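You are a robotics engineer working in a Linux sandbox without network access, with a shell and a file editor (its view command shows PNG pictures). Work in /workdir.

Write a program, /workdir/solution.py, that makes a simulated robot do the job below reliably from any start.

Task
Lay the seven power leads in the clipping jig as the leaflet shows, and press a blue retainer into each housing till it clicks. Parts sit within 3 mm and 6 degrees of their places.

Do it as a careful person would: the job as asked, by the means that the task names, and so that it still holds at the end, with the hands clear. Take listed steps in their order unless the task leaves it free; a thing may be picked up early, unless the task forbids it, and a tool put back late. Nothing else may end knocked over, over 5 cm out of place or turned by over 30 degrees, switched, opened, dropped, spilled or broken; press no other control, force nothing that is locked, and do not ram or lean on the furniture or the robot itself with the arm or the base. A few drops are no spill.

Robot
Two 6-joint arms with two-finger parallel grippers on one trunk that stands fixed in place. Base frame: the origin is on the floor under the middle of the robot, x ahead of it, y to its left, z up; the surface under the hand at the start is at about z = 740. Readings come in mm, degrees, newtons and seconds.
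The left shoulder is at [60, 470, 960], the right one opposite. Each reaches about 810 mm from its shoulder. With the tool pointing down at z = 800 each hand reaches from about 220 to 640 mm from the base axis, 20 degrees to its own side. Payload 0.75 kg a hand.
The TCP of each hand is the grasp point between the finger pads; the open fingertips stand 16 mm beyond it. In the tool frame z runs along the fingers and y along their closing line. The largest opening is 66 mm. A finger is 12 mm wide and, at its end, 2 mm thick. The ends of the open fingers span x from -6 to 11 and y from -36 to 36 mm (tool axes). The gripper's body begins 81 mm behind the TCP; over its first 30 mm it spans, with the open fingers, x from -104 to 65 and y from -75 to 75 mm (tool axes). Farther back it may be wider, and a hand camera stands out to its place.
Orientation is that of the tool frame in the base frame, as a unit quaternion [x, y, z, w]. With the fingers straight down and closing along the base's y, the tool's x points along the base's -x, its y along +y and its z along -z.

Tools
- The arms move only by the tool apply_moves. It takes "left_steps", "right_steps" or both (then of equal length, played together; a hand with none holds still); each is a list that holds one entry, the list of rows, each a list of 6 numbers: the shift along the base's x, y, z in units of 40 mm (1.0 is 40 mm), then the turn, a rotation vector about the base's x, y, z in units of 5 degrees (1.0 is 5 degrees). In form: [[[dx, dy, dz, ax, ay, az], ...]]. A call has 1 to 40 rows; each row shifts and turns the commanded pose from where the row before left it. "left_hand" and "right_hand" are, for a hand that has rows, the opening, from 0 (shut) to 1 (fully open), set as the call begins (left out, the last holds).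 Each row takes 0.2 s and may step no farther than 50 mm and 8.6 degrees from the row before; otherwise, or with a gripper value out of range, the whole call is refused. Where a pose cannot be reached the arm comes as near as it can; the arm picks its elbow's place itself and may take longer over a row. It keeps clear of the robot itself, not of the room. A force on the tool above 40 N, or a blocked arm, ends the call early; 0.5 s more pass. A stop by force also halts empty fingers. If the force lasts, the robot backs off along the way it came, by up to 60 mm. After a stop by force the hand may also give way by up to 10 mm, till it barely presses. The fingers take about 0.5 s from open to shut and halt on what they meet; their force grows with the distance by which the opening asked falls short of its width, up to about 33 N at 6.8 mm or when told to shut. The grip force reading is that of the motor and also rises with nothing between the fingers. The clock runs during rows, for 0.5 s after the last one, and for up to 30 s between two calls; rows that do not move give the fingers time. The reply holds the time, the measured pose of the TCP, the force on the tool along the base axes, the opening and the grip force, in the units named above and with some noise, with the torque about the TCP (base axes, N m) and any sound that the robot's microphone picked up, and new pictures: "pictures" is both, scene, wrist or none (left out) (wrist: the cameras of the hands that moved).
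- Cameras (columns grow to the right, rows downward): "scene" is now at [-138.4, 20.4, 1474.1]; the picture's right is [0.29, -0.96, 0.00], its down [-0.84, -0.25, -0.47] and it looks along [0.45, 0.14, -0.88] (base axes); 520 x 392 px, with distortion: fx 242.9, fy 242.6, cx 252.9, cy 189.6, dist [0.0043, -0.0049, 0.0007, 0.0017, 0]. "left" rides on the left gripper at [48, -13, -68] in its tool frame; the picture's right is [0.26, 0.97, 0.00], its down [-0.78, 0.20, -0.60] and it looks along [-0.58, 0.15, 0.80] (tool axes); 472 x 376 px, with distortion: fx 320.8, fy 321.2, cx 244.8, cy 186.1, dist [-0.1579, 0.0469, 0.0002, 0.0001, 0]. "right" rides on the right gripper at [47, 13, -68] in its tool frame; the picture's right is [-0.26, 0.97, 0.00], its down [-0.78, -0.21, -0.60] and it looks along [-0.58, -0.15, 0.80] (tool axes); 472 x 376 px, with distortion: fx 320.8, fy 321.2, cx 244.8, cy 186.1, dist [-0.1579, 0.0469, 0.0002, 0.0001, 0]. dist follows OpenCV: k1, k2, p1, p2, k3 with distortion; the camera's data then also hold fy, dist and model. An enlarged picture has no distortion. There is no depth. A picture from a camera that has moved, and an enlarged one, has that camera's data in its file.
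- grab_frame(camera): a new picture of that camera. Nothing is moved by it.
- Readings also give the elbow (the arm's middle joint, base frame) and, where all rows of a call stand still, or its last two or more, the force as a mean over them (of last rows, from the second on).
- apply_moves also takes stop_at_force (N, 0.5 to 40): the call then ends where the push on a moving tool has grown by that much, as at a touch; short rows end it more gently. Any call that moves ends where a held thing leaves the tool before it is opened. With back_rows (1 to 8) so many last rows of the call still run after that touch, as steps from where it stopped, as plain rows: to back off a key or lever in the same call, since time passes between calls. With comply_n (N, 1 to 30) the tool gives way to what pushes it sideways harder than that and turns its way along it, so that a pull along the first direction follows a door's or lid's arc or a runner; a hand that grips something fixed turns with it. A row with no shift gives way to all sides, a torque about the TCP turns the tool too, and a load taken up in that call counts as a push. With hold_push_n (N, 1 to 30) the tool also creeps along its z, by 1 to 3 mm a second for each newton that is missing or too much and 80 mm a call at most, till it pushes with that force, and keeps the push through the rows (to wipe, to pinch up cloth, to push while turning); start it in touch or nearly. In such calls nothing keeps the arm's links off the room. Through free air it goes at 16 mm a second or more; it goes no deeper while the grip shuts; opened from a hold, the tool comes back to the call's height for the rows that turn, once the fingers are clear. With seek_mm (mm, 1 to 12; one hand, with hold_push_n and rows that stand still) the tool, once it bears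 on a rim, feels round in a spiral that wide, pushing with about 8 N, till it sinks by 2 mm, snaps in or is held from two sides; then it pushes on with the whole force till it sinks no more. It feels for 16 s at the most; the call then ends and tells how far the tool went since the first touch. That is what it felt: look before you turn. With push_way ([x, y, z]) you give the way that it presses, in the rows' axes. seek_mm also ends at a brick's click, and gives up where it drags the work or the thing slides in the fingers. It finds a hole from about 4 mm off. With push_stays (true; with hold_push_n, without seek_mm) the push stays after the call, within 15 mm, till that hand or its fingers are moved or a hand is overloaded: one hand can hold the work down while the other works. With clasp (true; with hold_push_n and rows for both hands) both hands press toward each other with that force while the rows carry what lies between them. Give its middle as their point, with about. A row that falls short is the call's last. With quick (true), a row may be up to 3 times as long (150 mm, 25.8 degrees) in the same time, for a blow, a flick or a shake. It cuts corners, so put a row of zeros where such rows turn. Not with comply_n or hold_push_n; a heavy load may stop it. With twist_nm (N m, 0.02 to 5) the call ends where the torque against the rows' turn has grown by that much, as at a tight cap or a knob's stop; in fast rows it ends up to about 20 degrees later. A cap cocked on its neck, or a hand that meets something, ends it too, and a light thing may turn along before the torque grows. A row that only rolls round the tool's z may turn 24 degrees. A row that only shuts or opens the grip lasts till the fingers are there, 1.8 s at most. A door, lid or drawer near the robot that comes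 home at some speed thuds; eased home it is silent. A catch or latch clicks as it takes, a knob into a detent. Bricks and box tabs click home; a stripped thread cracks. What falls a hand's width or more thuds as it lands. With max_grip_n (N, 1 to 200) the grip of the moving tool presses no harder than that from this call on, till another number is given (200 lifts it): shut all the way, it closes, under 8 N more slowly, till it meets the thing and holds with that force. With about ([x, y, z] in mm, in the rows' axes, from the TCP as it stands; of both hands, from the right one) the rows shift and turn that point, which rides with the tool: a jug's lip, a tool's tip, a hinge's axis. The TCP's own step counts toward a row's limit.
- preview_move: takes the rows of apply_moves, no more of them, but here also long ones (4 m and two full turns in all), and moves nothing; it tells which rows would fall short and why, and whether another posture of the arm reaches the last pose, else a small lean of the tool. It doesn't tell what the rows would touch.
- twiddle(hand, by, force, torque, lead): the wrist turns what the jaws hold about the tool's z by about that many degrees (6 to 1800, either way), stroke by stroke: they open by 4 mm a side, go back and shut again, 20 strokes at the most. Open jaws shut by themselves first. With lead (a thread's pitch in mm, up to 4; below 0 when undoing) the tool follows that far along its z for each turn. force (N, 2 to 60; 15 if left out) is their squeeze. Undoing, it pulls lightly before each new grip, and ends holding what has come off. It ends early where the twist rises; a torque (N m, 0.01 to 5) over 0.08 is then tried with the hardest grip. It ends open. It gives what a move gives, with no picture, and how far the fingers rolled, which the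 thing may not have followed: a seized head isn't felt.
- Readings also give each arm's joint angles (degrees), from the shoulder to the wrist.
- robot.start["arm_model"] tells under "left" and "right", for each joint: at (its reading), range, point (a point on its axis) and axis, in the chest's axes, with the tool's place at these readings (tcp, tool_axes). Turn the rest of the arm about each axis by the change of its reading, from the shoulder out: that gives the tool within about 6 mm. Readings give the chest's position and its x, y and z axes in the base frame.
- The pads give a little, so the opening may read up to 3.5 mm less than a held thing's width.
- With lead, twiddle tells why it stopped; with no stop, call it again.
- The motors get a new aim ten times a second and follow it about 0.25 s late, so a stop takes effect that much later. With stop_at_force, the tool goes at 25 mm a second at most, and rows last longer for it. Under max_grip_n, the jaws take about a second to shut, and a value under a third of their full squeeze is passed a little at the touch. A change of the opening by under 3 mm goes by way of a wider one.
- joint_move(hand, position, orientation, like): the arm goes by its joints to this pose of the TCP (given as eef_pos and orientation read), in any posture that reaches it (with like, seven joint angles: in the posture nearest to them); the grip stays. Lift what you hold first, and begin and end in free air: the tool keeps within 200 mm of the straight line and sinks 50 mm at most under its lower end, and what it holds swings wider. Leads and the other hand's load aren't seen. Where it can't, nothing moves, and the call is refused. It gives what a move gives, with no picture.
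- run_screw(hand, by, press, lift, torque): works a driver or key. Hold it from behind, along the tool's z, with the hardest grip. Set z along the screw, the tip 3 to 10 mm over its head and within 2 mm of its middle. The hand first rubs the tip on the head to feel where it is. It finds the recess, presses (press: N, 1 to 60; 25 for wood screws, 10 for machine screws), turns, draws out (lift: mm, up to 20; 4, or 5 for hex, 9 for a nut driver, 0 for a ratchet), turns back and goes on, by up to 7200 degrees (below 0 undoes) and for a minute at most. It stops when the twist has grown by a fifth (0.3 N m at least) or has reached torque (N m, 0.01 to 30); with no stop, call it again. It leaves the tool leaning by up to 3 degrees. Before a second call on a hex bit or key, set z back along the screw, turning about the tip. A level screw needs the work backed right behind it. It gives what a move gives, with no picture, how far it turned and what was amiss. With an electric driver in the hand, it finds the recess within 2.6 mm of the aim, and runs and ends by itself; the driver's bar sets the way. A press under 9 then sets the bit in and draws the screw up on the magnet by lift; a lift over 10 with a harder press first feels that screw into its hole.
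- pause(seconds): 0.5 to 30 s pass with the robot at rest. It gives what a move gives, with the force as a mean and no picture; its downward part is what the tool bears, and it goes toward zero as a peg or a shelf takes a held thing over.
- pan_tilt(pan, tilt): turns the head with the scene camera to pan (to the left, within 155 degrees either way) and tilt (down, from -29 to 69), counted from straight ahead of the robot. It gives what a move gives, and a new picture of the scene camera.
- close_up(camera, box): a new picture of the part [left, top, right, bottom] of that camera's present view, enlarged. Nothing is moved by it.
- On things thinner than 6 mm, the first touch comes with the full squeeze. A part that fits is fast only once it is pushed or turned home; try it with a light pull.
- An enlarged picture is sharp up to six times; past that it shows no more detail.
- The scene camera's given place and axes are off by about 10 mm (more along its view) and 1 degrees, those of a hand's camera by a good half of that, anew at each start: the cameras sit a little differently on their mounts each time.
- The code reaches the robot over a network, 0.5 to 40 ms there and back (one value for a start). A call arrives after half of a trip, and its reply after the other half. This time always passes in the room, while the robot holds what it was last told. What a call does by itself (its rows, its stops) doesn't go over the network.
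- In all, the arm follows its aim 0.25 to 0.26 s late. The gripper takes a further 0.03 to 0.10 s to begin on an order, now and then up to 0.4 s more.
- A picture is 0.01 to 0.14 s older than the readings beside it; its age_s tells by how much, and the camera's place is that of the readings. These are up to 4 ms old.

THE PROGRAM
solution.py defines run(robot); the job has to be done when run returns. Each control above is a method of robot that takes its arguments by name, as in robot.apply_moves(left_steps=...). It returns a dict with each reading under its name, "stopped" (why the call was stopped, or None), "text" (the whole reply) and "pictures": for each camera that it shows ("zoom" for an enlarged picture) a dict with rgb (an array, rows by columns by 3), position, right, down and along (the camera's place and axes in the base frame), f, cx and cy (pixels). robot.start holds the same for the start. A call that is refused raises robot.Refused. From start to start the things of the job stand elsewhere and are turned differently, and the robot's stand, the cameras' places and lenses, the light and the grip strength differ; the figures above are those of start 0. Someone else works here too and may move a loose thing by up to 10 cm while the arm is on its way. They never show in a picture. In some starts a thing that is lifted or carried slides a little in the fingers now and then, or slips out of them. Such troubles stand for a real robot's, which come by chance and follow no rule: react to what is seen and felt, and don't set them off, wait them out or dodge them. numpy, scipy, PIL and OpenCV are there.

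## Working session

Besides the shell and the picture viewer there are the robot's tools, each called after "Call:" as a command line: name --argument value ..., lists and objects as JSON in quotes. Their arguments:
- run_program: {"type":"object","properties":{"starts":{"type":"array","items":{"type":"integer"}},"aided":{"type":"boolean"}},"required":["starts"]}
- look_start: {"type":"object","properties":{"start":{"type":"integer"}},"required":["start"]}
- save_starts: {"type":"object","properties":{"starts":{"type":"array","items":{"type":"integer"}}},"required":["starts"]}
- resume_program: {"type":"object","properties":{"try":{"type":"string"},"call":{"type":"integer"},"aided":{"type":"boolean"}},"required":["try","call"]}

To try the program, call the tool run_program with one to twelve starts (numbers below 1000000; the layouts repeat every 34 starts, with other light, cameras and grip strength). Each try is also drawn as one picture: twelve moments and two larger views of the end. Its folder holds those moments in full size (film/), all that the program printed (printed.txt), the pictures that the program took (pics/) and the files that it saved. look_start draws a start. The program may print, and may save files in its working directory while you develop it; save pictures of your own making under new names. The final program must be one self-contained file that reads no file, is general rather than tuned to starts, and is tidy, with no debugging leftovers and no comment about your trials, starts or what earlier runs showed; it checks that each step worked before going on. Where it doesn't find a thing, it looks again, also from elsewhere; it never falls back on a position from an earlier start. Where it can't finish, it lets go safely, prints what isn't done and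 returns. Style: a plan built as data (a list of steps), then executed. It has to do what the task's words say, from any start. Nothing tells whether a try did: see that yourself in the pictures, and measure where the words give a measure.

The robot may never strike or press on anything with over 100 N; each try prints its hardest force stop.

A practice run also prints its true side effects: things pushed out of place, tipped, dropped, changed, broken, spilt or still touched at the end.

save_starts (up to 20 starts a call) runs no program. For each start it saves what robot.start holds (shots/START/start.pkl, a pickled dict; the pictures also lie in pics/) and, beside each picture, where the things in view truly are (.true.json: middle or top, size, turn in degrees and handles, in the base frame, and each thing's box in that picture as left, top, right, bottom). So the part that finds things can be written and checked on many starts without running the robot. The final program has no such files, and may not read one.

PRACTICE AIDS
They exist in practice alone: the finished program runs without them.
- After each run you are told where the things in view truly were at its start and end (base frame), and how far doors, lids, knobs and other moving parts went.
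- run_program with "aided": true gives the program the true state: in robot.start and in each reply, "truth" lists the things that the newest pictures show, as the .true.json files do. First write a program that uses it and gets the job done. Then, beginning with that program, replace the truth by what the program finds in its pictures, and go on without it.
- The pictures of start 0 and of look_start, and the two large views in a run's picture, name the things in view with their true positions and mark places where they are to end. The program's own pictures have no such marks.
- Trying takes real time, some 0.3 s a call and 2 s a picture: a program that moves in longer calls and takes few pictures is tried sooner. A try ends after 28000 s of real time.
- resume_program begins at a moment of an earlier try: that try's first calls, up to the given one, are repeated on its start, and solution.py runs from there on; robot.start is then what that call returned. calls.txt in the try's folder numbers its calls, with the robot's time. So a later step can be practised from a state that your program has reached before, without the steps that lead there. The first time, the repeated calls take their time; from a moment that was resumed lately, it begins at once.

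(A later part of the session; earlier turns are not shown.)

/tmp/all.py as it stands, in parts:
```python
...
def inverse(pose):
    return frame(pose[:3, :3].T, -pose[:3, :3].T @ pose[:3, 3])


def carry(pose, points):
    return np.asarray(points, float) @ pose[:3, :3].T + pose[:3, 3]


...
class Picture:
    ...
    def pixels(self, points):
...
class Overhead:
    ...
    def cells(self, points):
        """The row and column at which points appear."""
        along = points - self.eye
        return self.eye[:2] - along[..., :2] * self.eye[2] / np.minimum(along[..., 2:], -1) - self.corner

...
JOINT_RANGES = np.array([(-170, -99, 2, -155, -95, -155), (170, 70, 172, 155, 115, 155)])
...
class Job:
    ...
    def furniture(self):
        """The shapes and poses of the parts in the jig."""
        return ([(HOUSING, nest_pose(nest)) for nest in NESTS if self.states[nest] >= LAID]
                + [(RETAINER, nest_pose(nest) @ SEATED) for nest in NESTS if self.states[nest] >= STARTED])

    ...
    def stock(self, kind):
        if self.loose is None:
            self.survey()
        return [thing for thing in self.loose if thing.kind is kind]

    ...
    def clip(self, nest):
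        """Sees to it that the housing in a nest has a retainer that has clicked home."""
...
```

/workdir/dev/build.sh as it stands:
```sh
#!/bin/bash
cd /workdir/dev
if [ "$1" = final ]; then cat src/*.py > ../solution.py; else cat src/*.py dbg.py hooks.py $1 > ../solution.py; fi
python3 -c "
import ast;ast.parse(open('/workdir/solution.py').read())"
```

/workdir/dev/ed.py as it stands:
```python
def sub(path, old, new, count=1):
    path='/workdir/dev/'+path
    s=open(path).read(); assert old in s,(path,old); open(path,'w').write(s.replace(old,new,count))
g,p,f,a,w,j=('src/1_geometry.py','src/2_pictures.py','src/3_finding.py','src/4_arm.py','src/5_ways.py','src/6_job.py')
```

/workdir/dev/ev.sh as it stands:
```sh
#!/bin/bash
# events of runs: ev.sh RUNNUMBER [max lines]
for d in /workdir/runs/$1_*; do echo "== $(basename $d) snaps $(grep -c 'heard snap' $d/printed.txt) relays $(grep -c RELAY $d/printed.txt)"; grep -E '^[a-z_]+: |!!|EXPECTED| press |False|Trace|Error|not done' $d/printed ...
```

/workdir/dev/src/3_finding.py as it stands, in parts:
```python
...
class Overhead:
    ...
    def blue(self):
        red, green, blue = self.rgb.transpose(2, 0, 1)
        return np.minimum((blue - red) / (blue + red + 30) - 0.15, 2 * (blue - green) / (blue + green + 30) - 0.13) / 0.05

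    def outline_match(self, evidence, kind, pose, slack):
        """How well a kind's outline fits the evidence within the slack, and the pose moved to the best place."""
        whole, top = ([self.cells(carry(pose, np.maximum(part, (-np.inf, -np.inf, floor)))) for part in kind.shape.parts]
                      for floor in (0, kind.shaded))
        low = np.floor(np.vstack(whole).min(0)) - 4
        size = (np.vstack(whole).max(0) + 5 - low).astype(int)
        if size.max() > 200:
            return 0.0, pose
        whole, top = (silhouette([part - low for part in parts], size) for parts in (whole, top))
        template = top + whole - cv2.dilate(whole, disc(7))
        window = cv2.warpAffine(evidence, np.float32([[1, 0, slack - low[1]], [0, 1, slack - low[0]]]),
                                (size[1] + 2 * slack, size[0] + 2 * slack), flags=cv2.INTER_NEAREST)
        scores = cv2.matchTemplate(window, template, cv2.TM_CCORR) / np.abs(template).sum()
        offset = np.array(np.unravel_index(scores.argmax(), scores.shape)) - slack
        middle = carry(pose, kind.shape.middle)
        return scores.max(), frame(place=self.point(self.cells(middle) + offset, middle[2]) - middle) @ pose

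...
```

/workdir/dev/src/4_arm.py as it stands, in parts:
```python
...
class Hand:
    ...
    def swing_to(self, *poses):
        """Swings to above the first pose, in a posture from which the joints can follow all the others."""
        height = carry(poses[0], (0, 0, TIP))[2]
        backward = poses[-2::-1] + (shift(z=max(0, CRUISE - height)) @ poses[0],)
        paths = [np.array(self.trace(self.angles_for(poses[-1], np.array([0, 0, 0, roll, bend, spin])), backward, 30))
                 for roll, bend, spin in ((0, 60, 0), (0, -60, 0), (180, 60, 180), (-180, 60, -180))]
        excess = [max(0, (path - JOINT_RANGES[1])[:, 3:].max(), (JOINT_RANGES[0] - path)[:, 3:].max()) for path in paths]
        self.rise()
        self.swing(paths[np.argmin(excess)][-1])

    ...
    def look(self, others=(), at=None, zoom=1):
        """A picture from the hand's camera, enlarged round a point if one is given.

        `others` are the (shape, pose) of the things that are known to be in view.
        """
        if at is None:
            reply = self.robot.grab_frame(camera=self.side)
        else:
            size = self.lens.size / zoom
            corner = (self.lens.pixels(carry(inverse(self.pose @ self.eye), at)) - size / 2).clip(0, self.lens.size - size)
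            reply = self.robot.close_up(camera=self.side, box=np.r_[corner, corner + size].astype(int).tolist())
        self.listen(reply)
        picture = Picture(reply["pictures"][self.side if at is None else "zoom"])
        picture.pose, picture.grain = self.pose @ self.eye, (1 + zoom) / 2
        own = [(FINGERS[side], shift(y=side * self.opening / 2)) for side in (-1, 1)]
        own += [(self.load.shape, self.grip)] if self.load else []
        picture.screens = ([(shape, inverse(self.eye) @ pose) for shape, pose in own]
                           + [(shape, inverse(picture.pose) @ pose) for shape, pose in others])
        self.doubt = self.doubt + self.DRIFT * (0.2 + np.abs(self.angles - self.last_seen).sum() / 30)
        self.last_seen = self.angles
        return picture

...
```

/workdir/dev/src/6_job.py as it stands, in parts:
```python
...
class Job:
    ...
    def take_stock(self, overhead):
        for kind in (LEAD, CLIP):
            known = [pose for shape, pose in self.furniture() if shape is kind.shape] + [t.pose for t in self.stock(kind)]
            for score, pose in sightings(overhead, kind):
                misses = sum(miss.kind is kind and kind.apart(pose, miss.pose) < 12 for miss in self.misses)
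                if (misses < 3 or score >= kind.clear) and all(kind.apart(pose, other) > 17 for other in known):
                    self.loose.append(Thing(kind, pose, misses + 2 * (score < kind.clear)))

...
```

```bash
cd /workdir/dev; python3 t_moved.py | paste - - - 
```

```text
022_start11 [(7, 7, 2), (7, 7, 1)]	022_start12 [(7, 7, 2), (7, 7, 2)]	022_start14 [(7, 7, 3), (7, 7, 1)]
022_start15 [(7, 7, 3), (7, 7, 1)]	022_start16 [(7, 7, 1), (7, 7, 1)]	022_start17 [(7, 7, 3), (7, 7, 1)]
022_start18 [(7, 7, 2), (7, 7, 1)]	022_start19 [(7, 7, 5), (7, 7, 2)]	022_start4 [(7, 7, 2), (7, 7, 1)]
022_start9 [(7, 7, 4), (7, 7, 1)]	023_start42 [(7, 7, 2), (7, 7, 2)]	023_start44 [(7, 7, 1), (7, 7, 1)]
023_start8 [(7, 7, 2), (7, 7, 2)]	024_start10 [(7, 7, 2), (7, 7, 2)]	024_start34 [(7, 8, 2), (7, 7, 1)]
024_start36 [(7, 8, 1), (7, 7, 1)]	024_start38 [(7, 7, 2), (7, 7, 1)]	025_start10 [(7, 7, 2), (7, 7, 2)]
025_start38 [(7, 7, 2), (7, 7, 1)]	025_start42 [(7, 7, 2), (7, 7, 2)]	025_start45 [(7, 7, 3), (7, 7, 1)]
025_start76 [(7, 7, 3), (7, 7, 1)]	025_start8 [(7, 7, 2), (7, 7, 2)]	026_start35 [(7, 7, 5), (7, 7, 2)]
026_start37 [(7, 7, 1), (7, 7, 2)]	026_start39 [(7, 7, 2), (7, 7, 1)]	026_start41 [(7, 7, 2), (7, 7, 1)]
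027_start46 [(7, 7, 2), (7, 7, 2)]	027_start47 [(7, 7, 1), (7, 7, 1)]	027_start48 [(7, 7, 1), (7, 7, 1)]
027_start49 [(7, 7, 4), (7, 7, 1)]	028_start68 [(7, 8, 2), (7, 7, 1)]	028_start69 [(7, 7, 5), (7, 7, 2)]
028_start70 [(7, 8, 3), (7, 7, 1)]	028_start71 [(7, 7, 2), (7, 7, 1)]	028_start72 [(7, 7, 1), (7, 7, 1)]
028_start73 [(7, 7, 1), (7, 7, 1)]	028_start74 [(7, 7, 2), (7, 7, 1)]	028_start75 [(7, 7, 2), (7, 7, 1)]
028_start77 [(7, 7, 2), (7, 7, 1)]	028_start78 [(7, 7, 1), (7, 7, 2)]	028_start79 [(7, 7, 2), (7, 7, 1)]
028_start80 [(7, 7, 3), (7, 7, 2)]	029_start110 [(7, 7, 2), (7, 7, 1)]	029_start70 [(7, 8, 3), (7, 7, 1)]
029_start73 [(7, 7, 1), (7, 7, 1)]	029_start74 [(7, 7, 1), (7, 7, 1)]	029_start75 [(7, 7, 2), (7, 7, 1)]
029_start81 [(7, 7, 1), (7, 7, 1)]	029_start82 [(7, 7, 3), (7, 7, 1)]	029_start83 [(7, 7, 4), (7, 7, 2)]
029_start84 [(7, 7, 1), (7, 7, 1)]	029_start85 [(7, 7, 3), (7, 7, 1)]	029_start86 [(7, 7, 3), (7, 7, 1)]
029_start87 [(7, 7, 5), (7, 7, 2)]		
```

```bash
cd /workdir/dev; cp -r src src_v7; cat > e1.py <<'E'
from ed import *
sub(f,"""        return np.minimum((blue - red) / (blue + red + 30) - 0.15, 2 * (blue - green) / (blue + green + 30) - 0.13) / 0.05
""","""        over_red, over_green = (blue - red) / (blue + red + 30), (blue - green) / (blue + green + 30)
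        return np.minimum(over_red - 0.15, 2 * over_green - 0.13) / 0.05
""")
sub(f,"""        whole, top = ([self.cells(carry(pose, np.maximum(part, (-np.inf, -np.inf, floor)))) for part in kind.shape.parts]
                      for floor in (0, kind.shaded))
""","""        whole, top = ([self.cells(carry(pose, part.clip((-np.inf, -np.inf, floor)))) for part in kind.shape.parts]
                      for floor in (0, kind.shaded))
""")
sub(a,"""        excess = [max(0, (path - JOINT_RANGES[1])[:, 3:].max(), (JOINT_RANGES[0] - path)[:, 3:].max()) for path in paths]
""","""        excess = [np.abs(path - path.clip(*JOINT_RANGES))[:, 3:].max() for path in paths]
""")
sub(a,"""            size = self.lens.size / zoom
            corner = (self.lens.pixels(carry(inverse(self.pose @ self.eye), at)) - size / 2).clip(0, self.lens.size - size)
""","""            middle, size = self.lens.pixels(carry(inverse(self.pose @ self.eye), at)), self.lens.size / zoom
            corner = (middle - size / 2).clip(0, self.lens.size - size)
""")
sub(j,"""            known = [pose for shape, pose in self.furniture() if shape is kind.shape] + [t.pose for t in self.stock(kind)]
""","""            known = [pose for shape, pose in self.furniture() if shape is kind.shape]
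            known += [thing.pose for thing in self.stock(kind)]
""")
E
python3 e1.py; awk 'length>120{print FILENAME": "FNR": "length}' src/*.py; ./build.sh; cat replay.py | head -50
```

```text
"""python3 dev/replay.py RUN [upto-call] : reruns the current sources against a run's recorded replies"""
import glob,sys,os
src=''.join(open(f).read() for f in sorted(glob.glob('/workdir/dev/src/*.py'))+['/workdir/dev/dbg.py','/workdir/dev/hooks.py'])
def setup(run_dir,own=False):
    g={'__name__':'sol'}
    text=open(run_dir+'/solution.py').read() if own else src
    open('/tmp/sol.py','w').write(text);exec(compile(text,'/tmp/sol.py','exec'),g);g['OFFLINE']=True
    return g
def load_pics(run_dir,log):
    import cv2
    files=[f for f in sorted(glob.glob(run_dir+'/pics/*.png'),key=lambda f:int(os.path.basename(f).split('_')[0])) if not os.path.basename(f).startswith('000_')]
    slots=[(c,d) for n,k,r in log if not isinstance(r,str) for c,d in r.get('pictures',{}).items()]
    assert len(files)==len(slots),(len(files),len(slots))
    for f,(c,d) in zip(files,slots):
        assert f.endswith(c+'.png')
        d['file']=f
        if 'rgb' not in d: d['rgb']=cv2.imread(f)[...,::-1]
class Done(BaseException): pass
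def play(run_dir,upto=10**9,own=False,quiet=False,patch=None):
    g=setup(run_dir,own)
    if patch: patch(g)
    start,log=g['pickle'].load(open(run_dir+'/log.pkl','rb'))
    load_pics(run_dir,log)
    class Fake:
        Refused=type('Refused',(Exception,),{})
        def __init__(s): s.start=start;s.i=0
        def __getattr__(s,n):
            def call(**k):
                if s.i>=min(upto,len(log)) or log[s.i][0]!=n: raise Done
                s.i+=1
                if isinstance(log[s.i-1][2],str): raise s.Refused(log[s.i-1][2])
                return log[s.i-1][2]
            return call
    if quiet: g['say']=lambda *a:None
    try: g['run'](Fake())
    except Done: pass
    return g,g['JOB'][0],log
if __name__=='__main__': play(sys.argv[1],int(sys.argv[2]) if len(sys.argv)>2 else 10**9)
```

Call:
run_program --starts '[102,103,104,105,106,107,108,109,111,112,113,114]'

```text
start 102: the program ran to its end; ended at 651 s after 607 calls; force stops 0; side effects: none; picture: runs/030_start102/film.png
truly, at the start (base frame, mm): power lead middle [525.0, 306.0, 750.0], turned -87.0 degrees; power lead middle [467.0, 411.0, 750.0], turned -92.0 degrees; power lead middle [602.0, 449.0, 750.0], turned -121.0 degrees; power lead middle [545.0, -40.0, 750.0], turned -95.0 degrees; power lead middle [532.0, -86.0, 750.0], turned -99.0 degrees; power lead middle [661.0, -152.0, 750.0], turned -108.0 degrees; power lead middle [536.0, -165.0, 750.0], turned -83.0 degrees; power lead retainer middle [406.0, 211.0, 754.0], turned -98.0 degrees; power lead retainer middle [398.0, 172.0, 754.0], turned -102.0 degrees; power lead retainer middle [390.0, 132.0, 754.0], turned -99.0 degrees; power lead retainer middle [383.0, 94.0, 754.0], turned -101.0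 degrees; power lead retainer middle [375.0, 54.0, 754.0], turned -99.0 degrees; power lead retainer middle [367.0, 15.0, 754.0], turned -100.0 degrees; power lead retainer middle [359.0, -23.0, 754.0], turned -107.0 degrees; retainer rest middle [382.0, 94.0, 745.0], turned -101.0 degrees; pink lead small plug middle [451.0, 514.0, 746.0], turned -90.0 degrees
truly, at the end (base frame, mm): power lead middle [577.0, 185.0, 758.0], turned -90.0 degrees; power lead middle [577.0, 225.0, 758.0], turned -90.0 degrees; power lead middle [577.0, 265.0, 758.0], turned -90.0 degrees; power lead middle [576.0, 145.0, 758.0], turned -92.0 degrees; power lead middle [577.0, 105.0, 758.0], turned -90.0 degrees; power lead middle [577.0, 65.0, 758.0], turned -90.0 degrees; power lead middle [576.0, 25.0, 758.0], turned -91.0 degrees; power lead retainer middle [572.0, 185.0, 759.0], turned -90.0 degrees; power lead retainer middle [571.0, 145.0, 759.0], turned -92.0 degrees; power lead retainer middle [572.0, 105.0, 759.0], turned -90.0 degrees; power lead retainer middle [572.0, 65.0, 758.0], turned -90.0 degrees; power lead retainer middle [571.0, 26.0, 759.0], turned -91.0 degrees; pink test lead middle [398.0, 532.0, 743.0]; pink lead small plug middle [451.0, 514.0, 746.0], turned -90.0 degrees; orange test lead middle [398.0, 611.0, 743.0]; pink lead large plug middle [500.0, 544.0, 747.0], turned -90.0 degrees
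================================================================================================================================================================================================================================================================================================================================================================================================================================================================================================================================================================================================================================================================================================================================================================================================================================================================================================================================================================================================================================================================================================================================================================================================================================================================================================================================================================================================================================================================================================================================================================================================================================================================================================================================================================================================================================================================================================================================================================================================================================================================================================================================================================================================================================================================================================================================================================================================================================================================================================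========================================================
 651.4 END [3, 3, 3, 3, 3, 3, 3] calls 607

start 103: the program ran to its end; ended at 620 s after 577 calls; force stops 0; side effects: none; picture: runs/030_start103/film.png
truly, at the start (base frame, mm): power lead middle [444.0, 288.0, 750.0], turned -99.0 degrees; power lead middle [461.0, 339.0, 750.0], turned -87.0 degrees; power lead middle [636.0, 344.0, 750.0], turned -56.0 degrees; power lead middle [403.0, -67.0, 750.0], turned -80.0 degrees; power lead middle [340.0, -149.0, 750.0], turned -70.0 degrees; power lead middle [565.0, -214.0, 750.0], turned -54.0 degrees; power lead middle [482.0, -231.0, 750.0], turned -91.0 degrees; power lead retainer middle [254.0, 288.0, 754.0], turned -79.0 degrees; power lead retainer middle [259.0, 249.0, 754.0], turned -83.0 degrees; power lead retainer middle [264.0, 209.0, 754.0], turned -80.0 degrees; power lead retainer middle [270.0, 170.0, 754.0], turned -82.0 degrees; power lead retainer middle [275.0, 130.0, 754.0], turned -80.0 degrees; power lead retainer middle [280.0, 90.0, 754.0], turned -81.0 degrees; power lead retainer middle [285.0, 52.0, 754.0], turned -89.0 degrees; retainer rest middle [269.0, 170.0, 745.0], turned -83.0 degrees; pink lead small plug middle [351.0, 464.0, 746.0], turned -90.0 degrees
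truly, at the end (base frame, mm): power lead middle [477.0, 135.0, 758.0], turned -90.0 degrees; power lead middle [477.0, 175.0, 758.0], turned -90.0 degrees; power lead middle [477.0, 215.0, 758.0], turned -90.0 degrees; power lead middle [477.0, 95.0, 758.0], turned -90.0 degrees; power lead middle [477.0, 55.0, 758.0], turned -90.0 degrees; power lead middle [477.0, 15.0, 758.0], turned -90.0 degrees; power lead middle [476.0, -25.0, 758.0], turned -89.0 degrees; power lead retainer middle [472.0, 135.0, 758.0], turned -90.0 degrees; power lead retainer middle [472.0, 95.0, 758.0], turned -90.0 degrees; power lead retainer middle [472.0, 55.0, 759.0], turned -90.0 degrees; power lead retainer middle [472.0, 15.0, 759.0], turned -90.0 degrees; power lead retainer middle [471.0, -25.0, 758.0], turned -89.0 degrees; pink lead small plug middle [351.0, 464.0, 746.0], turned -90.0 degrees; pink test lead middle [298.0, 482.0, 743.0]; orange lead small plug middle [351.0, 543.0, 746.0], turned -90.0 degrees; pink lead large plug middle [400.0, 494.0, 747.0], turned -90.0 degrees
========================================================================================================================================================================================================================================================================================================================================================================================================================================================================================================================================================================================================================================================================================================================================================================================================================================================================================================================================================================================================================================================================================================================================================================================================================================================================================================================================================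================================================================================================================================================================================================================================================================================================================================================================================================================================================================================================================================================================================================================================================================================================================================================================================================================================================================================================================================================================================================================================================================================================================================================================================================
 619.7 END [3, 3, 3, 3, 3, 3, 3] calls 577

start 104: the program ran to its end; ended at 635 s after 596 calls; force stops 0; side effects: none; picture: runs/030_start104/film.png
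truly, at the start (base frame, mm): power lead middle [578.0, 318.0, 750.0], turned -119.0 degrees; power lead middle [514.0, 395.0, 750.0], turned -92.0 degrees; power lead middle [588.0, 467.0, 750.0], turned -119.0 degrees; power lead middle [443.0, -28.0, 750.0], turned -92.0 degrees; power lead middle [431.0, -100.0, 750.0], turned -61.0 degrees; power lead middle [626.0, -155.0, 750.0], turned -98.0 degrees; power lead middle [612.0, -91.0, 750.0], turned -97.0 degrees; power lead retainer middle [324.0, 328.0, 754.0], turned -77.0 degrees; power lead retainer middle [330.0, 289.0, 754.0], turned -82.0 degrees; power lead retainer middle [336.0, 249.0, 754.0], turned -78.0 degrees; power lead retainer middle [342.0, 210.0, 754.0], turned -81.0 degrees; power lead retainer middle [349.0, 170.0, 754.0], turned -78.0 degrees; power lead retainer middle [355.0, 130.0, 754.0], turned -79.0 degrees; power lead retainer middle [361.0, 92.0, 754.0], turned -87.0 degrees; retainer rest middle [342.0, 210.0, 745.0], turned -81.0 degrees; pink lead small plug middle [401.0, 514.0, 746.0], turned -90.0 degrees
truly, at the end (base frame, mm): power lead middle [527.0, 185.0, 758.0], turned -90.0 degrees; power lead middle [527.0, 225.0, 758.0], turned -92.0 degrees; power lead middle [527.0, 265.0, 758.0], turned -89.0 degrees; power lead middle [527.0, 145.0, 758.0], turned -90.0 degrees; power lead middle [527.0, 65.0, 758.0], turned -90.0 degrees; power lead middle [527.0, 25.0, 758.0], turned -90.0 degrees; power lead middle [526.0, 105.0, 758.0], turned -91.0 degrees; power lead retainer middle [522.0, 185.0, 758.0], turned -90.0 degrees; power lead retainer middle [522.0, 145.0, 758.0], turned -90.0 degrees; power lead retainer middle [522.0, 105.0, 759.0], turned -91.0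 degrees; power lead retainer middle [522.0, 65.0, 759.0], turned -90.0 degrees; power lead retainer middle [522.0, 25.0, 759.0], turned -90.0 degrees; pink test lead middle [348.0, 532.0, 743.0]; pink lead small plug middle [401.0, 514.0, 746.0], turned -90.0 degrees; orange lead small plug middle [401.0, 593.0, 746.0], turned -90.0 degrees; pink lead large plug middle [450.0, 544.0, 747.0], turned -90.0 degrees
===============================================================================================================================================================================================================================================================================================================================================================================================================================================================================================================================================================================================================================================================================================================================================================================================================================================================================================================================================================================================================================================================================================================================================================================================================================================================================================================================================================================================================================================================================================================================================================================================================================================================================================================================================================================================================================================================================================================================================================================================================================================================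=========================================================================================================================================================================================================================================================================================================================================================================================================================================================================================
 635.0 END [3, 3, 3, 3, 3, 3, 3] calls 596

start 105: the program ran to its end; ended at 592 s after 565 calls; force stops 0; side effects: none; picture: runs/030_start105/film.png
truly, at the start (base frame, mm): power lead middle [539.0, 333.0, 750.0], turned -102.0 degrees; power lead middle [369.0, 397.0, 750.0], turned -86.0 degrees; power lead middle [582.0, 453.0, 750.0], turned -82.0 degrees; power lead middle [431.0, -31.0, 750.0], turned -103.0 degrees; power lead middle [345.0, -113.0, 750.0], turned -59.0 degrees; power lead middle [476.0, -92.0, 750.0], turned -109.0 degrees; power lead middle [526.0, -183.0, 750.0], turned -83.0 degrees; power lead retainer middle [289.0, 214.0, 754.0], turned -94.0 degrees; power lead retainer middle [284.0, 175.0, 754.0], turned -98.0 degrees; power lead retainer middle [279.0, 135.0, 754.0], turned -95.0 degrees; power lead retainer middle [274.0, 95.0, 754.0], turned -97.0 degrees; power lead retainer middle [268.0, 55.0, 754.0], turned -95.0 degrees; power lead retainer middle [263.0, 16.0, 754.0], turned -96.0 degrees; power lead retainer middle [258.0, -22.0, 754.0], turned -103.0 degrees; retainer rest middle [273.0, 95.0, 745.0], turned -97.0 degrees; leaflet middle [695.0, 89.0, 873.0], turned -88.0 degrees
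truly, at the end (base frame, mm): power lead middle [476.0, 185.0, 758.0], turned -90.0 degrees; power lead middle [477.0, 225.0, 758.0], turned -90.0 degrees; power lead middle [477.0, 265.0, 758.0], turned -90.0 degrees; power lead middle [477.0, 145.0, 758.0], turned -90.0 degrees; power lead middle [477.0, 65.0, 758.0], turned -90.0 degrees; power lead middle [477.0, 105.0, 758.0], turned -91.0 degrees; power lead middle [477.0, 25.0, 758.0], turned -90.0 degrees; power lead retainer middle [472.0, 25.0, 758.0], turned -90.0 degrees; power lead retainer middle [471.0, 185.0, 758.0], turned -90.0 degrees; power lead retainer middle [472.0, 145.0, 758.0], turned -90.0 degrees; power lead retainer middle [472.0, 105.0, 758.0], turned -91.0 degrees; power lead retainer middle [472.0, 65.0, 758.0], turned -90.0 degrees; pink lead small plug middle [351.0, 514.0, 746.0], turned -90.0 degrees; pink test lead middle [298.0, 532.0, 743.0]; pink lead large plug middle [400.0, 544.0, 747.0], turned -90.0 degrees; orange lead small plug middle [351.0, 593.0, 746.0], turned -90.0 degrees
======================================================================================================================================================================================================================================================================================================================================================================================================================================================================================================================================================================================================================================================================================================================================================================================================================================================================================================================================================================================================================================================================================================================================================================================================================================================================================================================================================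==================================================================================================================================================================================================================================================================================================================================================================================================================================================================================================================================================================================================================================================================================================================================================================================================================================================================================================================================================================================================================================================================================================================================================================================================
 591.8 END [3, 3, 3, 3, 3, 3, 3] calls 565

start 106: the program ran to its end; ended at 634 s after 567 calls; force stops 0; side effects: none; picture: runs/030_start106/film.png
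truly, at the start (base frame, mm): power lead middle [602.0, 354.0, 750.0], turned -71.0 degrees; power lead middle [492.0, 364.0, 750.0], turned -73.0 degrees; power lead middle [628.0, 455.0, 750.0], turned -101.0 degrees; power lead middle [521.0, -32.0, 750.0], turned -89.0 degrees; power lead middle [411.0, -93.0, 750.0], turned -108.0 degrees; power lead middle [647.0, -72.0, 750.0], turned -95.0 degrees; power lead middle [413.0, -163.0, 750.0], turned -69.0 degrees; power lead retainer middle [346.0, 221.0, 754.0], turned -96.0 degrees; power lead retainer middle [339.0, 182.0, 754.0], turned -101.0 degrees; power lead retainer middle [332.0, 142.0, 754.0], turned -97.0 degrees; power lead retainer middle [326.0, 103.0, 754.0], turned -100.0 degrees; power lead retainer middle [319.0, 63.0, 754.0], turned -97.0 degrees; power lead retainer middle [312.0, 24.0, 754.0], turned -98.0 degrees; power lead retainer middle [305.0, -14.0, 754.0], turned -106.0 degrees; retainer rest middle [325.0, 103.0, 745.0], turned -100.0 degrees; pink lead small plug middle [401.0, 514.0, 746.0], turned -90.0 degrees
truly, at the end (base frame, mm): power lead middle [527.0, 185.0, 758.0], turned -90.0 degrees; power lead middle [527.0, 225.0, 758.0], turned -90.0 degrees; power lead middle [527.0, 265.0, 758.0], turned -90.0 degrees; power lead middle [527.0, 145.0, 758.0], turned -90.0 degrees; power lead middle [527.0, 65.0, 758.0], turned -90.0 degrees; power lead middle [527.0, 105.0, 758.0], turned -90.0 degrees; power lead middle [527.0, 25.0, 758.0], turned -90.0 degrees; power lead retainer middle [522.0, 185.0, 759.0], turned -90.0 degrees; power lead retainer middle [522.0, 145.0, 759.0], turned -90.0 degrees; power lead retainer middle [522.0, 105.0, 759.0], turned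 -90.0 degrees; power lead retainer middle [522.0, 65.0, 759.0], turned -90.0 degrees; power lead retainer middle [522.0, 25.0, 759.0], turned -90.0 degrees; pink test lead middle [348.0, 532.0, 743.0]; pink lead small plug middle [401.0, 514.0, 746.0], turned -90.0 degrees; orange lead small plug middle [401.0, 593.0, 746.0], turned -90.0 degrees; pink lead large plug middle [450.0, 544.0, 747.0], turned -90.0 degrees
=========================================================================================================================================================================================================================================================================================================================================================================================================================================================================================================================================================================================================================================================================================================================================================================================================================================================================================================================================================================================================================================================================================================================================================================================================================================================================================================================================================================================================================================================================================================================================================================================================================================================================================================================================================================================================================================================================================================================================================================================================================================================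===============================================================================================================================================================================================================================================================================================================================================================================================================================================================================================
 633.9 END [3, 3, 3, 3, 3, 3, 3] calls 567

start 107: the program ran to its end; ended at 595 s after 561 calls; force stops 0; side effects: none; picture: runs/030_start107/film.png
truly, at the start (base frame, mm): power lead middle [445.0, 333.0, 750.0], turned -90.0 degrees; power lead middle [393.0, 411.0, 750.0], turned -57.0 degrees; power lead middle [511.0, 403.0, 750.0], turned -80.0 degrees; power lead middle [473.0, -34.0, 750.0], turned -99.0 degrees; power lead middle [575.0, -44.0, 750.0], turned -66.0 degrees; power lead middle [659.0, -89.0, 750.0], turned -64.0 degrees; power lead middle [452.0, -160.0, 750.0], turned -91.0 degrees; power lead retainer middle [311.0, 197.0, 754.0], turned -85.0 degrees; power lead retainer middle [312.0, 158.0, 754.0], turned -89.0 degrees; power lead retainer middle [313.0, 117.0, 754.0], turned -85.0 degrees; power lead retainer middle [314.0, 78.0, 754.0], turned -88.0 degrees; power lead retainer middle [315.0, 37.0, 754.0], turned -85.0 degrees; power lead retainer middle [317.0, -3.0, 754.0], turned -86.0 degrees; power lead retainer middle [318.0, -41.0, 754.0], turned -94.0 degrees; pink lead small plug middle [401.0, 514.0, 746.0], turned -90.0 degrees; pink test lead middle [348.0, 532.0, 743.0]
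truly, at the end (base frame, mm): power lead middle [527.0, 185.0, 758.0], turned -90.0 degrees; power lead middle [527.0, 265.0, 758.0], turned -90.0 degrees; power lead middle [527.0, 225.0, 758.0], turned -90.0 degrees; power lead middle [527.0, 145.0, 758.0], turned -90.0 degrees; power lead middle [527.0, 105.0, 758.0], turned -90.0 degrees; power lead middle [526.0, 65.0, 758.0], turned -88.0 degrees; power lead middle [527.0, 25.0, 758.0], turned -90.0 degrees; power lead retainer middle [522.0, 185.0, 759.0], turned -90.0 degrees; power lead retainer middle [522.0, 145.0, 759.0], turned -90.0 degrees; power lead retainer middle [522.0, 105.0, 758.0], turned -90.0 degrees; power lead retainer middle [521.0, 65.0, 759.0], turned -88.0 degrees; power lead retainer middle [522.0, 25.0, 758.0], turned -90.0 degrees; pink test lead middle [348.0, 532.0, 743.0]; pink lead small plug middle [401.0, 514.0, 746.0], turned -90.0 degrees; orange lead small plug middle [401.0, 593.0, 746.0], turned -90.0 degrees; pink lead large plug middle [450.0, 544.0, 747.0], turned -90.0 degrees
======================================================================================================================================================================================================================================================================================================================================================================================================================================================================================================================================================================================================================================================================================================================================================================================================================================================================================================================================================================================================================================================================================================================================================================================================================================================================================================================================================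==================================================================================================================================================================================================================================================================================================================================================================================================================================================================================================================================================================================================================================================================================================================================================================================================================================================================================================================================================================================================================================================================================================================================================================================================
 594.8 END [3, 3, 3, 3, 3, 3, 3] calls 561

start 108: the program ran to its end; ended at 600 s after 551 calls; force stops 0; side effects: none; picture: runs/030_start108/film.png
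truly, at the start (base frame, mm): power lead middle [545.0, 207.0, 750.0], turned -92.0 degrees; power lead middle [381.0, 318.0, 750.0], turned -110.0 degrees; power lead middle [571.0, 335.0, 750.0], turned -114.0 degrees; power lead middle [500.0, -122.0, 750.0], turned -68.0 degrees; power lead middle [450.0, -199.0, 750.0], turned -77.0 degrees; power lead middle [588.0, -196.0, 750.0], turned -75.0 degrees; power lead middle [461.0, -274.0, 750.0], turned -89.0 degrees; power lead retainer middle [331.0, 90.0, 754.0], turned -95.0 degrees; power lead retainer middle [325.0, 51.0, 754.0], turned -100.0 degrees; power lead retainer middle [319.0, 11.0, 754.0], turned -96.0 degrees; power lead retainer middle [313.0, -28.0, 754.0], turned -99.0 degrees; power lead retainer middle [307.0, -68.0, 754.0], turned -96.0 degrees; power lead retainer middle [301.0, -107.0, 754.0], turned -97.0 degrees; power lead retainer middle [295.0, -145.0, 754.0], turned -105.0 degrees; retainer rest middle [313.0, -28.0, 745.0], turned -99.0 degrees; pink lead small plug middle [401.0, 414.0, 746.0], turned -90.0 degrees
truly, at the end (base frame, mm): power lead middle [527.0, 85.0, 758.0], turned -90.0 degrees; power lead middle [527.0, 125.0, 758.0], turned -90.0 degrees; power lead middle [526.0, 165.0, 758.0], turned -89.0 degrees; power lead middle [527.0, 45.0, 758.0], turned -90.0 degrees; power lead middle [527.0, 5.0, 758.0], turned -90.0 degrees; power lead middle [527.0, -34.0, 758.0], turned -90.0 degrees; power lead middle [526.0, -75.0, 758.0], turned -88.0 degrees; power lead retainer middle [522.0, 165.0, 758.0], turned -89.0 degrees; power lead retainer middle [522.0, 125.0, 759.0], turned -90.0 degrees; power lead retainer middle [522.0, 85.0, 759.0], turned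 -90.0 degrees; power lead retainer middle [522.0, 45.0, 759.0], turned -90.0 degrees; power lead retainer middle [522.0, 5.0, 758.0], turned -90.0 degrees; power lead retainer middle [522.0, -34.0, 758.0], turned -90.0 degrees; power lead retainer middle [521.0, -75.0, 759.0], turned -88.0 degrees; orange test lead middle [348.0, 511.0, 743.0]; pink test lead middle [348.0, 432.0, 743.0]
========================================================================================================================================================================================================================================================================================================================================================================================================================================================================================================================================================================================================================================================================================================================================================================================================================================================================================================================================================================================================================================================================================================================================================================================================================================================================================================================================================================================================================================================================================================================================================================================================================================================================================================================================================================================================================================================================================================================================================================================================================================================================================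================================================================================================================================================================================================================================================================================================================================================================================================================================================================
 600.4 END [3, 3, 3, 3, 3, 3, 3] calls 551

start 109: the program ran to its end; ended at 580 s after 540 calls; force stops 0; side effects: none; picture: runs/030_start109/film.png
truly, at the start (base frame, mm): power lead middle [574.0, 158.0, 750.0], turned -127.0 degrees; power lead middle [609.0, 232.0, 750.0], turned -102.0 degrees; power lead middle [528.0, 313.0, 750.0], turned -73.0 degrees; power lead middle [582.0, -191.0, 750.0], turned -104.0 degrees; power lead middle [413.0, -205.0, 750.0], turned -103.0 degrees; power lead middle [661.0, -264.0, 750.0], turned -85.0 degrees; power lead middle [396.0, -290.0, 750.0], turned -94.0 degrees; power lead retainer middle [310.0, 196.0, 754.0], turned -90.0 degrees; power lead retainer middle [308.0, 157.0, 754.0], turned -95.0 degrees; power lead retainer middle [305.0, 117.0, 754.0], turned -91.0 degrees; power lead retainer middle [302.0, 77.0, 754.0], turned -94.0 degrees; power lead retainer middle [299.0, 37.0, 754.0], turned -91.0 degrees; power lead retainer middle [297.0, -3.0, 754.0], turned -92.0 degrees; power lead retainer middle [294.0, -41.0, 754.0], turned -100.0 degrees; retainer rest middle [302.0, 77.0, 745.0], turned -94.0 degrees; pink lead small plug middle [401.0, 364.0, 746.0], turned -90.0 degrees
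truly, at the end (base frame, mm): power lead middle [527.0, 35.0, 758.0], turned -90.0 degrees; power lead middle [527.0, 75.0, 758.0], turned -90.0 degrees; power lead middle [527.0, 115.0, 758.0], turned -90.0 degrees; power lead middle [527.0, -5.0, 758.0], turned -90.0 degrees; power lead middle [527.0, -45.0, 758.0], turned -90.0 degrees; power lead middle [527.0, -85.0, 758.0], turned -90.0 degrees; power lead middle [527.0, -125.0, 758.0], turned -90.0 degrees; power lead retainer middle [522.0, 115.0, 759.0], turned -90.0 degrees; power lead retainer middle [522.0, 75.0, 759.0], turned -90.0 degrees; power lead retainer middle [522.0, 35.0, 759.0], turned -90.0 degrees; orange test lead middle [348.0, 461.0, 743.0]; green test lead middle [348.0, 540.0, 743.0]; orange lead small plug middle [401.0, 443.0, 746.0], turned -90.0 degrees; green lead small plug middle [401.0, 522.0, 746.0], turned -90.0 degrees; pink test lead middle [348.0, 382.0, 743.0]; orange lead large plug middle [450.0, 473.0, 747.0], turned -90.0 degrees
======================================================================================================================================================================================================================================================================================================================================================================================================================================================================================================================================================================================================================================================================================================================================================================================================================================================================================================================================================================================================================================================================================================================================================================================================================================================================================================================================================================================================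==================================================================================================================================================================================================================================================================================================================================================================================================================================================================================================================================================================================================================================================================================================================================================================================================================================================================================================================================================================================================================================================================================================================================================
 580.1 END [3, 3, 3, 3, 3, 3, 3] calls 540

start 111: the program ran to its end; ended at 624 s after 578 calls; force stops 0; side effects: none; picture: runs/030_start111/film.png
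truly, at the start (base frame, mm): power lead middle [386.0, 337.0, 750.0], turned -88.0 degrees; power lead middle [379.0, 394.0, 750.0], turned -118.0 degrees; power lead middle [581.0, 321.0, 750.0], turned -85.0 degrees; power lead middle [420.0, -40.0, 750.0], turned -71.0 degrees; power lead middle [420.0, -99.0, 750.0], turned -72.0 degrees; power lead middle [606.0, -111.0, 750.0], turned -94.0 degrees; power lead middle [465.0, -167.0, 750.0], turned -88.0 degrees; power lead retainer middle [294.0, 227.0, 754.0], turned -92.0 degrees; power lead retainer middle [290.0, 188.0, 754.0], turned -96.0 degrees; power lead retainer middle [286.0, 148.0, 754.0], turned -93.0 degrees; power lead retainer middle [283.0, 109.0, 754.0], turned -95.0 degrees; power lead retainer middle [279.0, 68.0, 754.0], turned -93.0 degrees; power lead retainer middle [275.0, 29.0, 754.0], turned -94.0 degrees; power lead retainer middle [271.0, -10.0, 754.0], turned -102.0 degrees; retainer rest middle [282.0, 109.0, 745.0], turned -96.0 degrees; pink lead small plug middle [351.0, 514.0, 746.0], turned -90.0 degrees
truly, at the end (base frame, mm): power lead middle [477.0, 225.0, 758.0], turned -89.0 degrees; power lead middle [477.0, 265.0, 758.0], turned -90.0 degrees; power lead middle [477.0, 185.0, 758.0], turned -90.0 degrees; power lead middle [477.0, 145.0, 758.0], turned -90.0 degrees; power lead middle [477.0, 105.0, 758.0], turned -90.0 degrees; power lead middle [477.0, 65.0, 758.0], turned -90.0 degrees; power lead middle [477.0, 25.0, 758.0], turned -90.0 degrees; power lead retainer middle [472.0, 185.0, 758.0], turned -90.0 degrees; power lead retainer middle [472.0, 145.0, 758.0], turned -90.0 degrees; power lead retainer middle [472.0, 105.0, 758.0], turned -90.0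 degrees; power lead retainer middle [472.0, 65.0, 758.0], turned -90.0 degrees; power lead retainer middle [472.0, 25.0, 758.0], turned -90.0 degrees; pink lead small plug middle [351.0, 514.0, 746.0], turned -90.0 degrees; pink test lead middle [298.0, 532.0, 743.0]; pink lead large plug middle [400.0, 544.0, 747.0], turned -90.0 degrees; orange lead small plug middle [351.0, 593.0, 746.0], turned -90.0 degrees
===============================================================================================================================================================================================================================================================================================================================================================================================================================================================================================================================================================================================================================================================================================================================================================================================================================================================================================================================================================================================================================================================================================================================================================================================================================================================================================================================================================================================================================================================================================================================================================================================================================================================================================================================================================================================================================================================================================================================================================================================================================================================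=========================================================================================================================================================================================================================================================================================================================================================================================================================================================================================
 624.3 END [3, 3, 3, 3, 3, 3, 3] calls 578

start 112: the program ran to its end; ended at 643 s after 585 calls; force stops 0; side effects: none; picture: runs/030_start112/film.png
truly, at the start (base frame, mm): power lead middle [531.0, 235.0, 750.0], turned -81.0 degrees; power lead middle [630.0, 282.0, 750.0], turned -77.0 degrees; power lead middle [536.0, 349.0, 750.0], turned -100.0 degrees; power lead middle [606.0, -141.0, 750.0], turned -73.0 degrees; power lead middle [480.0, -210.0, 750.0], turned -65.0 degrees; power lead middle [634.0, -214.0, 750.0], turned -81.0 degrees; power lead middle [551.0, -276.0, 750.0], turned -89.0 degrees; power lead retainer middle [367.0, 208.0, 754.0], turned -85.0 degrees; power lead retainer middle [368.0, 169.0, 754.0], turned -89.0 degrees; power lead retainer middle [370.0, 128.0, 754.0], turned -85.0 degrees; power lead retainer middle [371.0, 89.0, 754.0], turned -88.0 degrees; power lead retainer middle [372.0, 49.0, 754.0], turned -85.0 degrees; power lead retainer middle [374.0, 9.0, 754.0], turned -86.0 degrees; power lead retainer middle [375.0, -30.0, 754.0], turned -94.0 degrees; retainer rest middle [370.0, 89.0, 745.0], turned -88.0 degrees; pink test lead middle [398.0, 432.0, 743.0]
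truly, at the end (base frame, mm): power lead middle [577.0, 85.0, 758.0], turned -90.0 degrees; power lead middle [577.0, 125.0, 758.0], turned -92.0 degrees; power lead middle [577.0, 165.0, 758.0], turned -90.0 degrees; power lead middle [577.0, 45.0, 758.0], turned -90.0 degrees; power lead middle [577.0, 5.0, 758.0], turned -91.0 degrees; power lead middle [576.0, -75.0, 758.0], turned -89.0 degrees; power lead middle [577.0, -35.0, 758.0], turned -90.0 degrees; power lead retainer middle [572.0, 165.0, 759.0], turned -90.0 degrees; power lead retainer middle [572.0, 125.0, 758.0], turned -92.0 degrees; power lead retainer middle [572.0, 85.0, 759.0], turned -90.0 degrees; power lead retainer middle [572.0, 45.0, 759.0], turned -90.0 degrees; power lead retainer middle [572.0, 5.0, 758.0], turned -91.0 degrees; power lead retainer middle [572.0, -35.0, 759.0], turned -90.0 degrees; power lead retainer middle [571.0, -75.0, 759.0], turned -89.0 degrees; orange test lead middle [398.0, 511.0, 743.0]; pink test lead middle [398.0, 432.0, 743.0]
========================================================================================================================================================================================================================================================================================================================================================================================================================================================================================================================================================================================================================================================================================================================================================================================================================================================================================================================================================================================================================================================================================================================================================================================================================================================================================================================================================================================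================================================================================================================================================================================================================================================================================================================================================================================================================================================================================================================================================================================================================================================================================================================================================================================================================================================================================================================================================================================================================================================================================================================================================================
 642.6 END [3, 3, 3, 3, 3, 3, 3] calls 585

start 113: the program ran to its end; ended at 642 s after 601 calls; force stops 0; side effects: none; picture: runs/030_start113/film.png
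truly, at the start (base frame, mm): power lead middle [556.0, 362.0, 750.0], turned -98.0 degrees; power lead middle [428.0, 441.0, 750.0], turned -119.0 degrees; power lead middle [620.0, 426.0, 750.0], turned -77.0 degrees; power lead middle [505.0, 16.0, 750.0], turned -94.0 degrees; power lead middle [463.0, -69.0, 750.0], turned -77.0 degrees; power lead middle [582.0, -63.0, 750.0], turned -119.0 degrees; power lead middle [478.0, -116.0, 750.0], turned -86.0 degrees; power lead retainer middle [291.0, 353.0, 754.0], turned -74.0 degrees; power lead retainer middle [300.0, 314.0, 754.0], turned -78.0 degrees; power lead retainer middle [309.0, 275.0, 754.0], turned -74.0 degrees; power lead retainer middle [318.0, 236.0, 754.0], turned -77.0 degrees; power lead retainer middle [327.0, 197.0, 754.0], turned -74.0 degrees; power lead retainer middle [335.0, 158.0, 754.0], turned -75.0 degrees; power lead retainer middle [344.0, 120.0, 754.0], turned -83.0 degrees; retainer rest middle [317.0, 236.0, 745.0], turned -77.0 degrees; pink lead small plug middle [401.0, 564.0, 746.0], turned -90.0 degrees
truly, at the end (base frame, mm): power lead middle [526.0, 235.0, 758.0], turned -93.0 degrees; power lead middle [527.0, 315.0, 758.0], turned -90.0 degrees; power lead middle [527.0, 275.0, 758.0], turned -89.0 degrees; power lead middle [527.0, 195.0, 758.0], turned -90.0 degrees; power lead middle [527.0, 115.0, 758.0], turned -90.0 degrees; power lead middle [527.0, 155.0, 758.0], turned -90.0 degrees; power lead middle [527.0, 75.0, 758.0], turned -90.0 degrees; power lead retainer middle [521.0, 236.0, 758.0], turned -93.0 degrees; power lead retainer middle [522.0, 195.0, 759.0], turned -90.0 degrees; power lead retainer middle [522.0, 155.0, 759.0], turned -90.0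 degrees; power lead retainer middle [522.0, 115.0, 759.0], turned -90.0 degrees; power lead retainer middle [522.0, 75.0, 759.0], turned -90.0 degrees; pink test lead middle [348.0, 582.0, 743.0]; pink lead small plug middle [401.0, 564.0, 746.0], turned -90.0 degrees; pink lead large plug middle [450.0, 594.0, 747.0], turned -90.0 degrees; orange lead small plug middle [401.0, 643.0, 746.0], turned -90.0 degrees
==============================================================================================================================================================================================================================================================================================================================================================================================================================================================================================================================================================================================================================================================================================================================================================================================================================================================================================================================================================================================================================================================================================================================================================================================================================================================================================================================================================================================================================================================================================================================================================================================================================================================================================================================================================================================================================================================================================================================================================================================================================================================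==========================================================================================================================================================================================================================================================================================================================================================================================================================================================================================
 641.6 END [3, 3, 3, 3, 3, 3, 3] calls 601

start 114: the program ran to its end; ended at 598 s after 569 calls; force stops 0; side effects: none; picture: runs/030_start114/film.png
truly, at the start (base frame, mm): power lead middle [516.0, 185.0, 750.0], turned -101.0 degrees; power lead middle [510.0, 239.0, 750.0], turned -102.0 degrees; power lead middle [585.0, 296.0, 750.0], turned -117.0 degrees; power lead middle [619.0, -201.0, 750.0], turned -104.0 degrees; power lead middle [521.0, -218.0, 750.0], turned -78.0 degrees; power lead middle [479.0, -286.0, 750.0], turned -95.0 degrees; power lead middle [407.0, -331.0, 750.0], turned -89.0 degrees; power lead retainer middle [290.0, 223.0, 754.0], turned -80.0 degrees; power lead retainer middle [294.0, 184.0, 754.0], turned -85.0 degrees; power lead retainer middle [298.0, 144.0, 754.0], turned -81.0 degrees; power lead retainer middle [302.0, 104.0, 754.0], turned -84.0 degrees; power lead retainer middle [307.0, 64.0, 754.0], turned -81.0 degrees; power lead retainer middle [311.0, 24.0, 754.0], turned -82.0 degrees; power lead retainer middle [315.0, -14.0, 754.0], turned -90.0 degrees; retainer rest middle [302.0, 104.0, 745.0], turned -84.0 degrees; pink lead small plug middle [401.0, 364.0, 746.0], turned -90.0 degrees
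truly, at the end (base frame, mm): power lead middle [527.0, 35.0, 758.0], turned -90.0 degrees; power lead middle [526.0, 75.0, 758.0], turned -92.0 degrees; power lead middle [527.0, 115.0, 758.0], turned -90.0 degrees; power lead middle [527.0, -45.0, 758.0], turned -90.0 degrees; power lead middle [526.0, -85.0, 758.0], turned -87.0 degrees; power lead middle [527.0, -125.0, 758.0], turned -90.0 degrees; power lead middle [527.0, -5.0, 758.0], turned -90.0 degrees; power lead retainer middle [522.0, 115.0, 759.0], turned -90.0 degrees; power lead retainer middle [521.0, 75.0, 758.0], turned -92.0 degrees; power lead retainer middle [522.0, 35.0, 759.0], turned -90.0 degrees; power lead retainer middle [522.0, -5.0, 759.0], turned -90.0 degrees; power lead retainer middle [522.0, -45.0, 758.0], turned -90.0 degrees; power lead retainer middle [522.0, -85.0, 758.0], turned -87.0 degrees; power lead retainer middle [522.0, -125.0, 758.0], turned -90.0 degrees; orange test lead middle [348.0, 461.0, 743.0]; green test lead middle [348.0, 540.0, 743.0]
===================================================================================================================================================================================================================================================================================================================================================================================================================================================================================================================================================================================================================================================================================================================================================================================================================================================================================================================================================================================================================================================================================================================================================================================================================================================================================================================================================================================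=====================================================================================================================================================================================================================================================================================================================================================================================================================================================================================================================================================================================================================================================================================================================================================================================================================================================================================================================================================================================================================================================================================================================================================================
 598.1 END [3, 3, 3, 3, 3, 3, 3] calls 569
```

```bash
cd /workdir/dev; ./ev.sh 030 6; grep -h 'fit#' ../runs/030_*/printed.txt | awk '{print $5, $7}' | python3 -c "
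import sys,collections,numpy as np
d=collections.defaultdict(list)
for l in sys.stdin:
    k,s=l.split();d[k].append(float(s.split('/')[0]))
for k,v in d.items(): print(k,len(v),np.percentile(v,[0,0.5,2,10,50]))"
```

```text
== 030_start102 snaps 7 relays 3
== 030_start103 snaps 7 relays 1
 525.3    spotted [-253.8   193.66    0.64    0.41   -2.07   16.27] False
 567.3 press 3 call 524
== 030_start104 snaps 7 relays 3
== 030_start105 snaps 7 relays 2
== 030_start106 snaps 7 relays 2
== 030_start107 snaps 7 relays 2
== 030_start108 snaps 7 relays 1
== 030_start109 snaps 7 relays 0
== 030_start111 snaps 7 relays 3
== 030_start112 snaps 7 relays 1
 289.6 examined -1 0 EXPECTED 1
lay: the lead does not sit in nest -1
== 030_start113 snaps 7 relays 3
lay: something is in the left hand's way
== 030_start114 snaps 7 relays 0
 395.9 press -1 call 360
jig 680 [0.56 0.63 0.71 0.79 0.87]
fingers 24 [0.97    0.97345 0.9838  1.      1.     ]
hou 1448 [0.34 0.71 0.84 0.9  0.96]
ret 761 [0.83  0.86  0.882 0.92  0.98 ]
```

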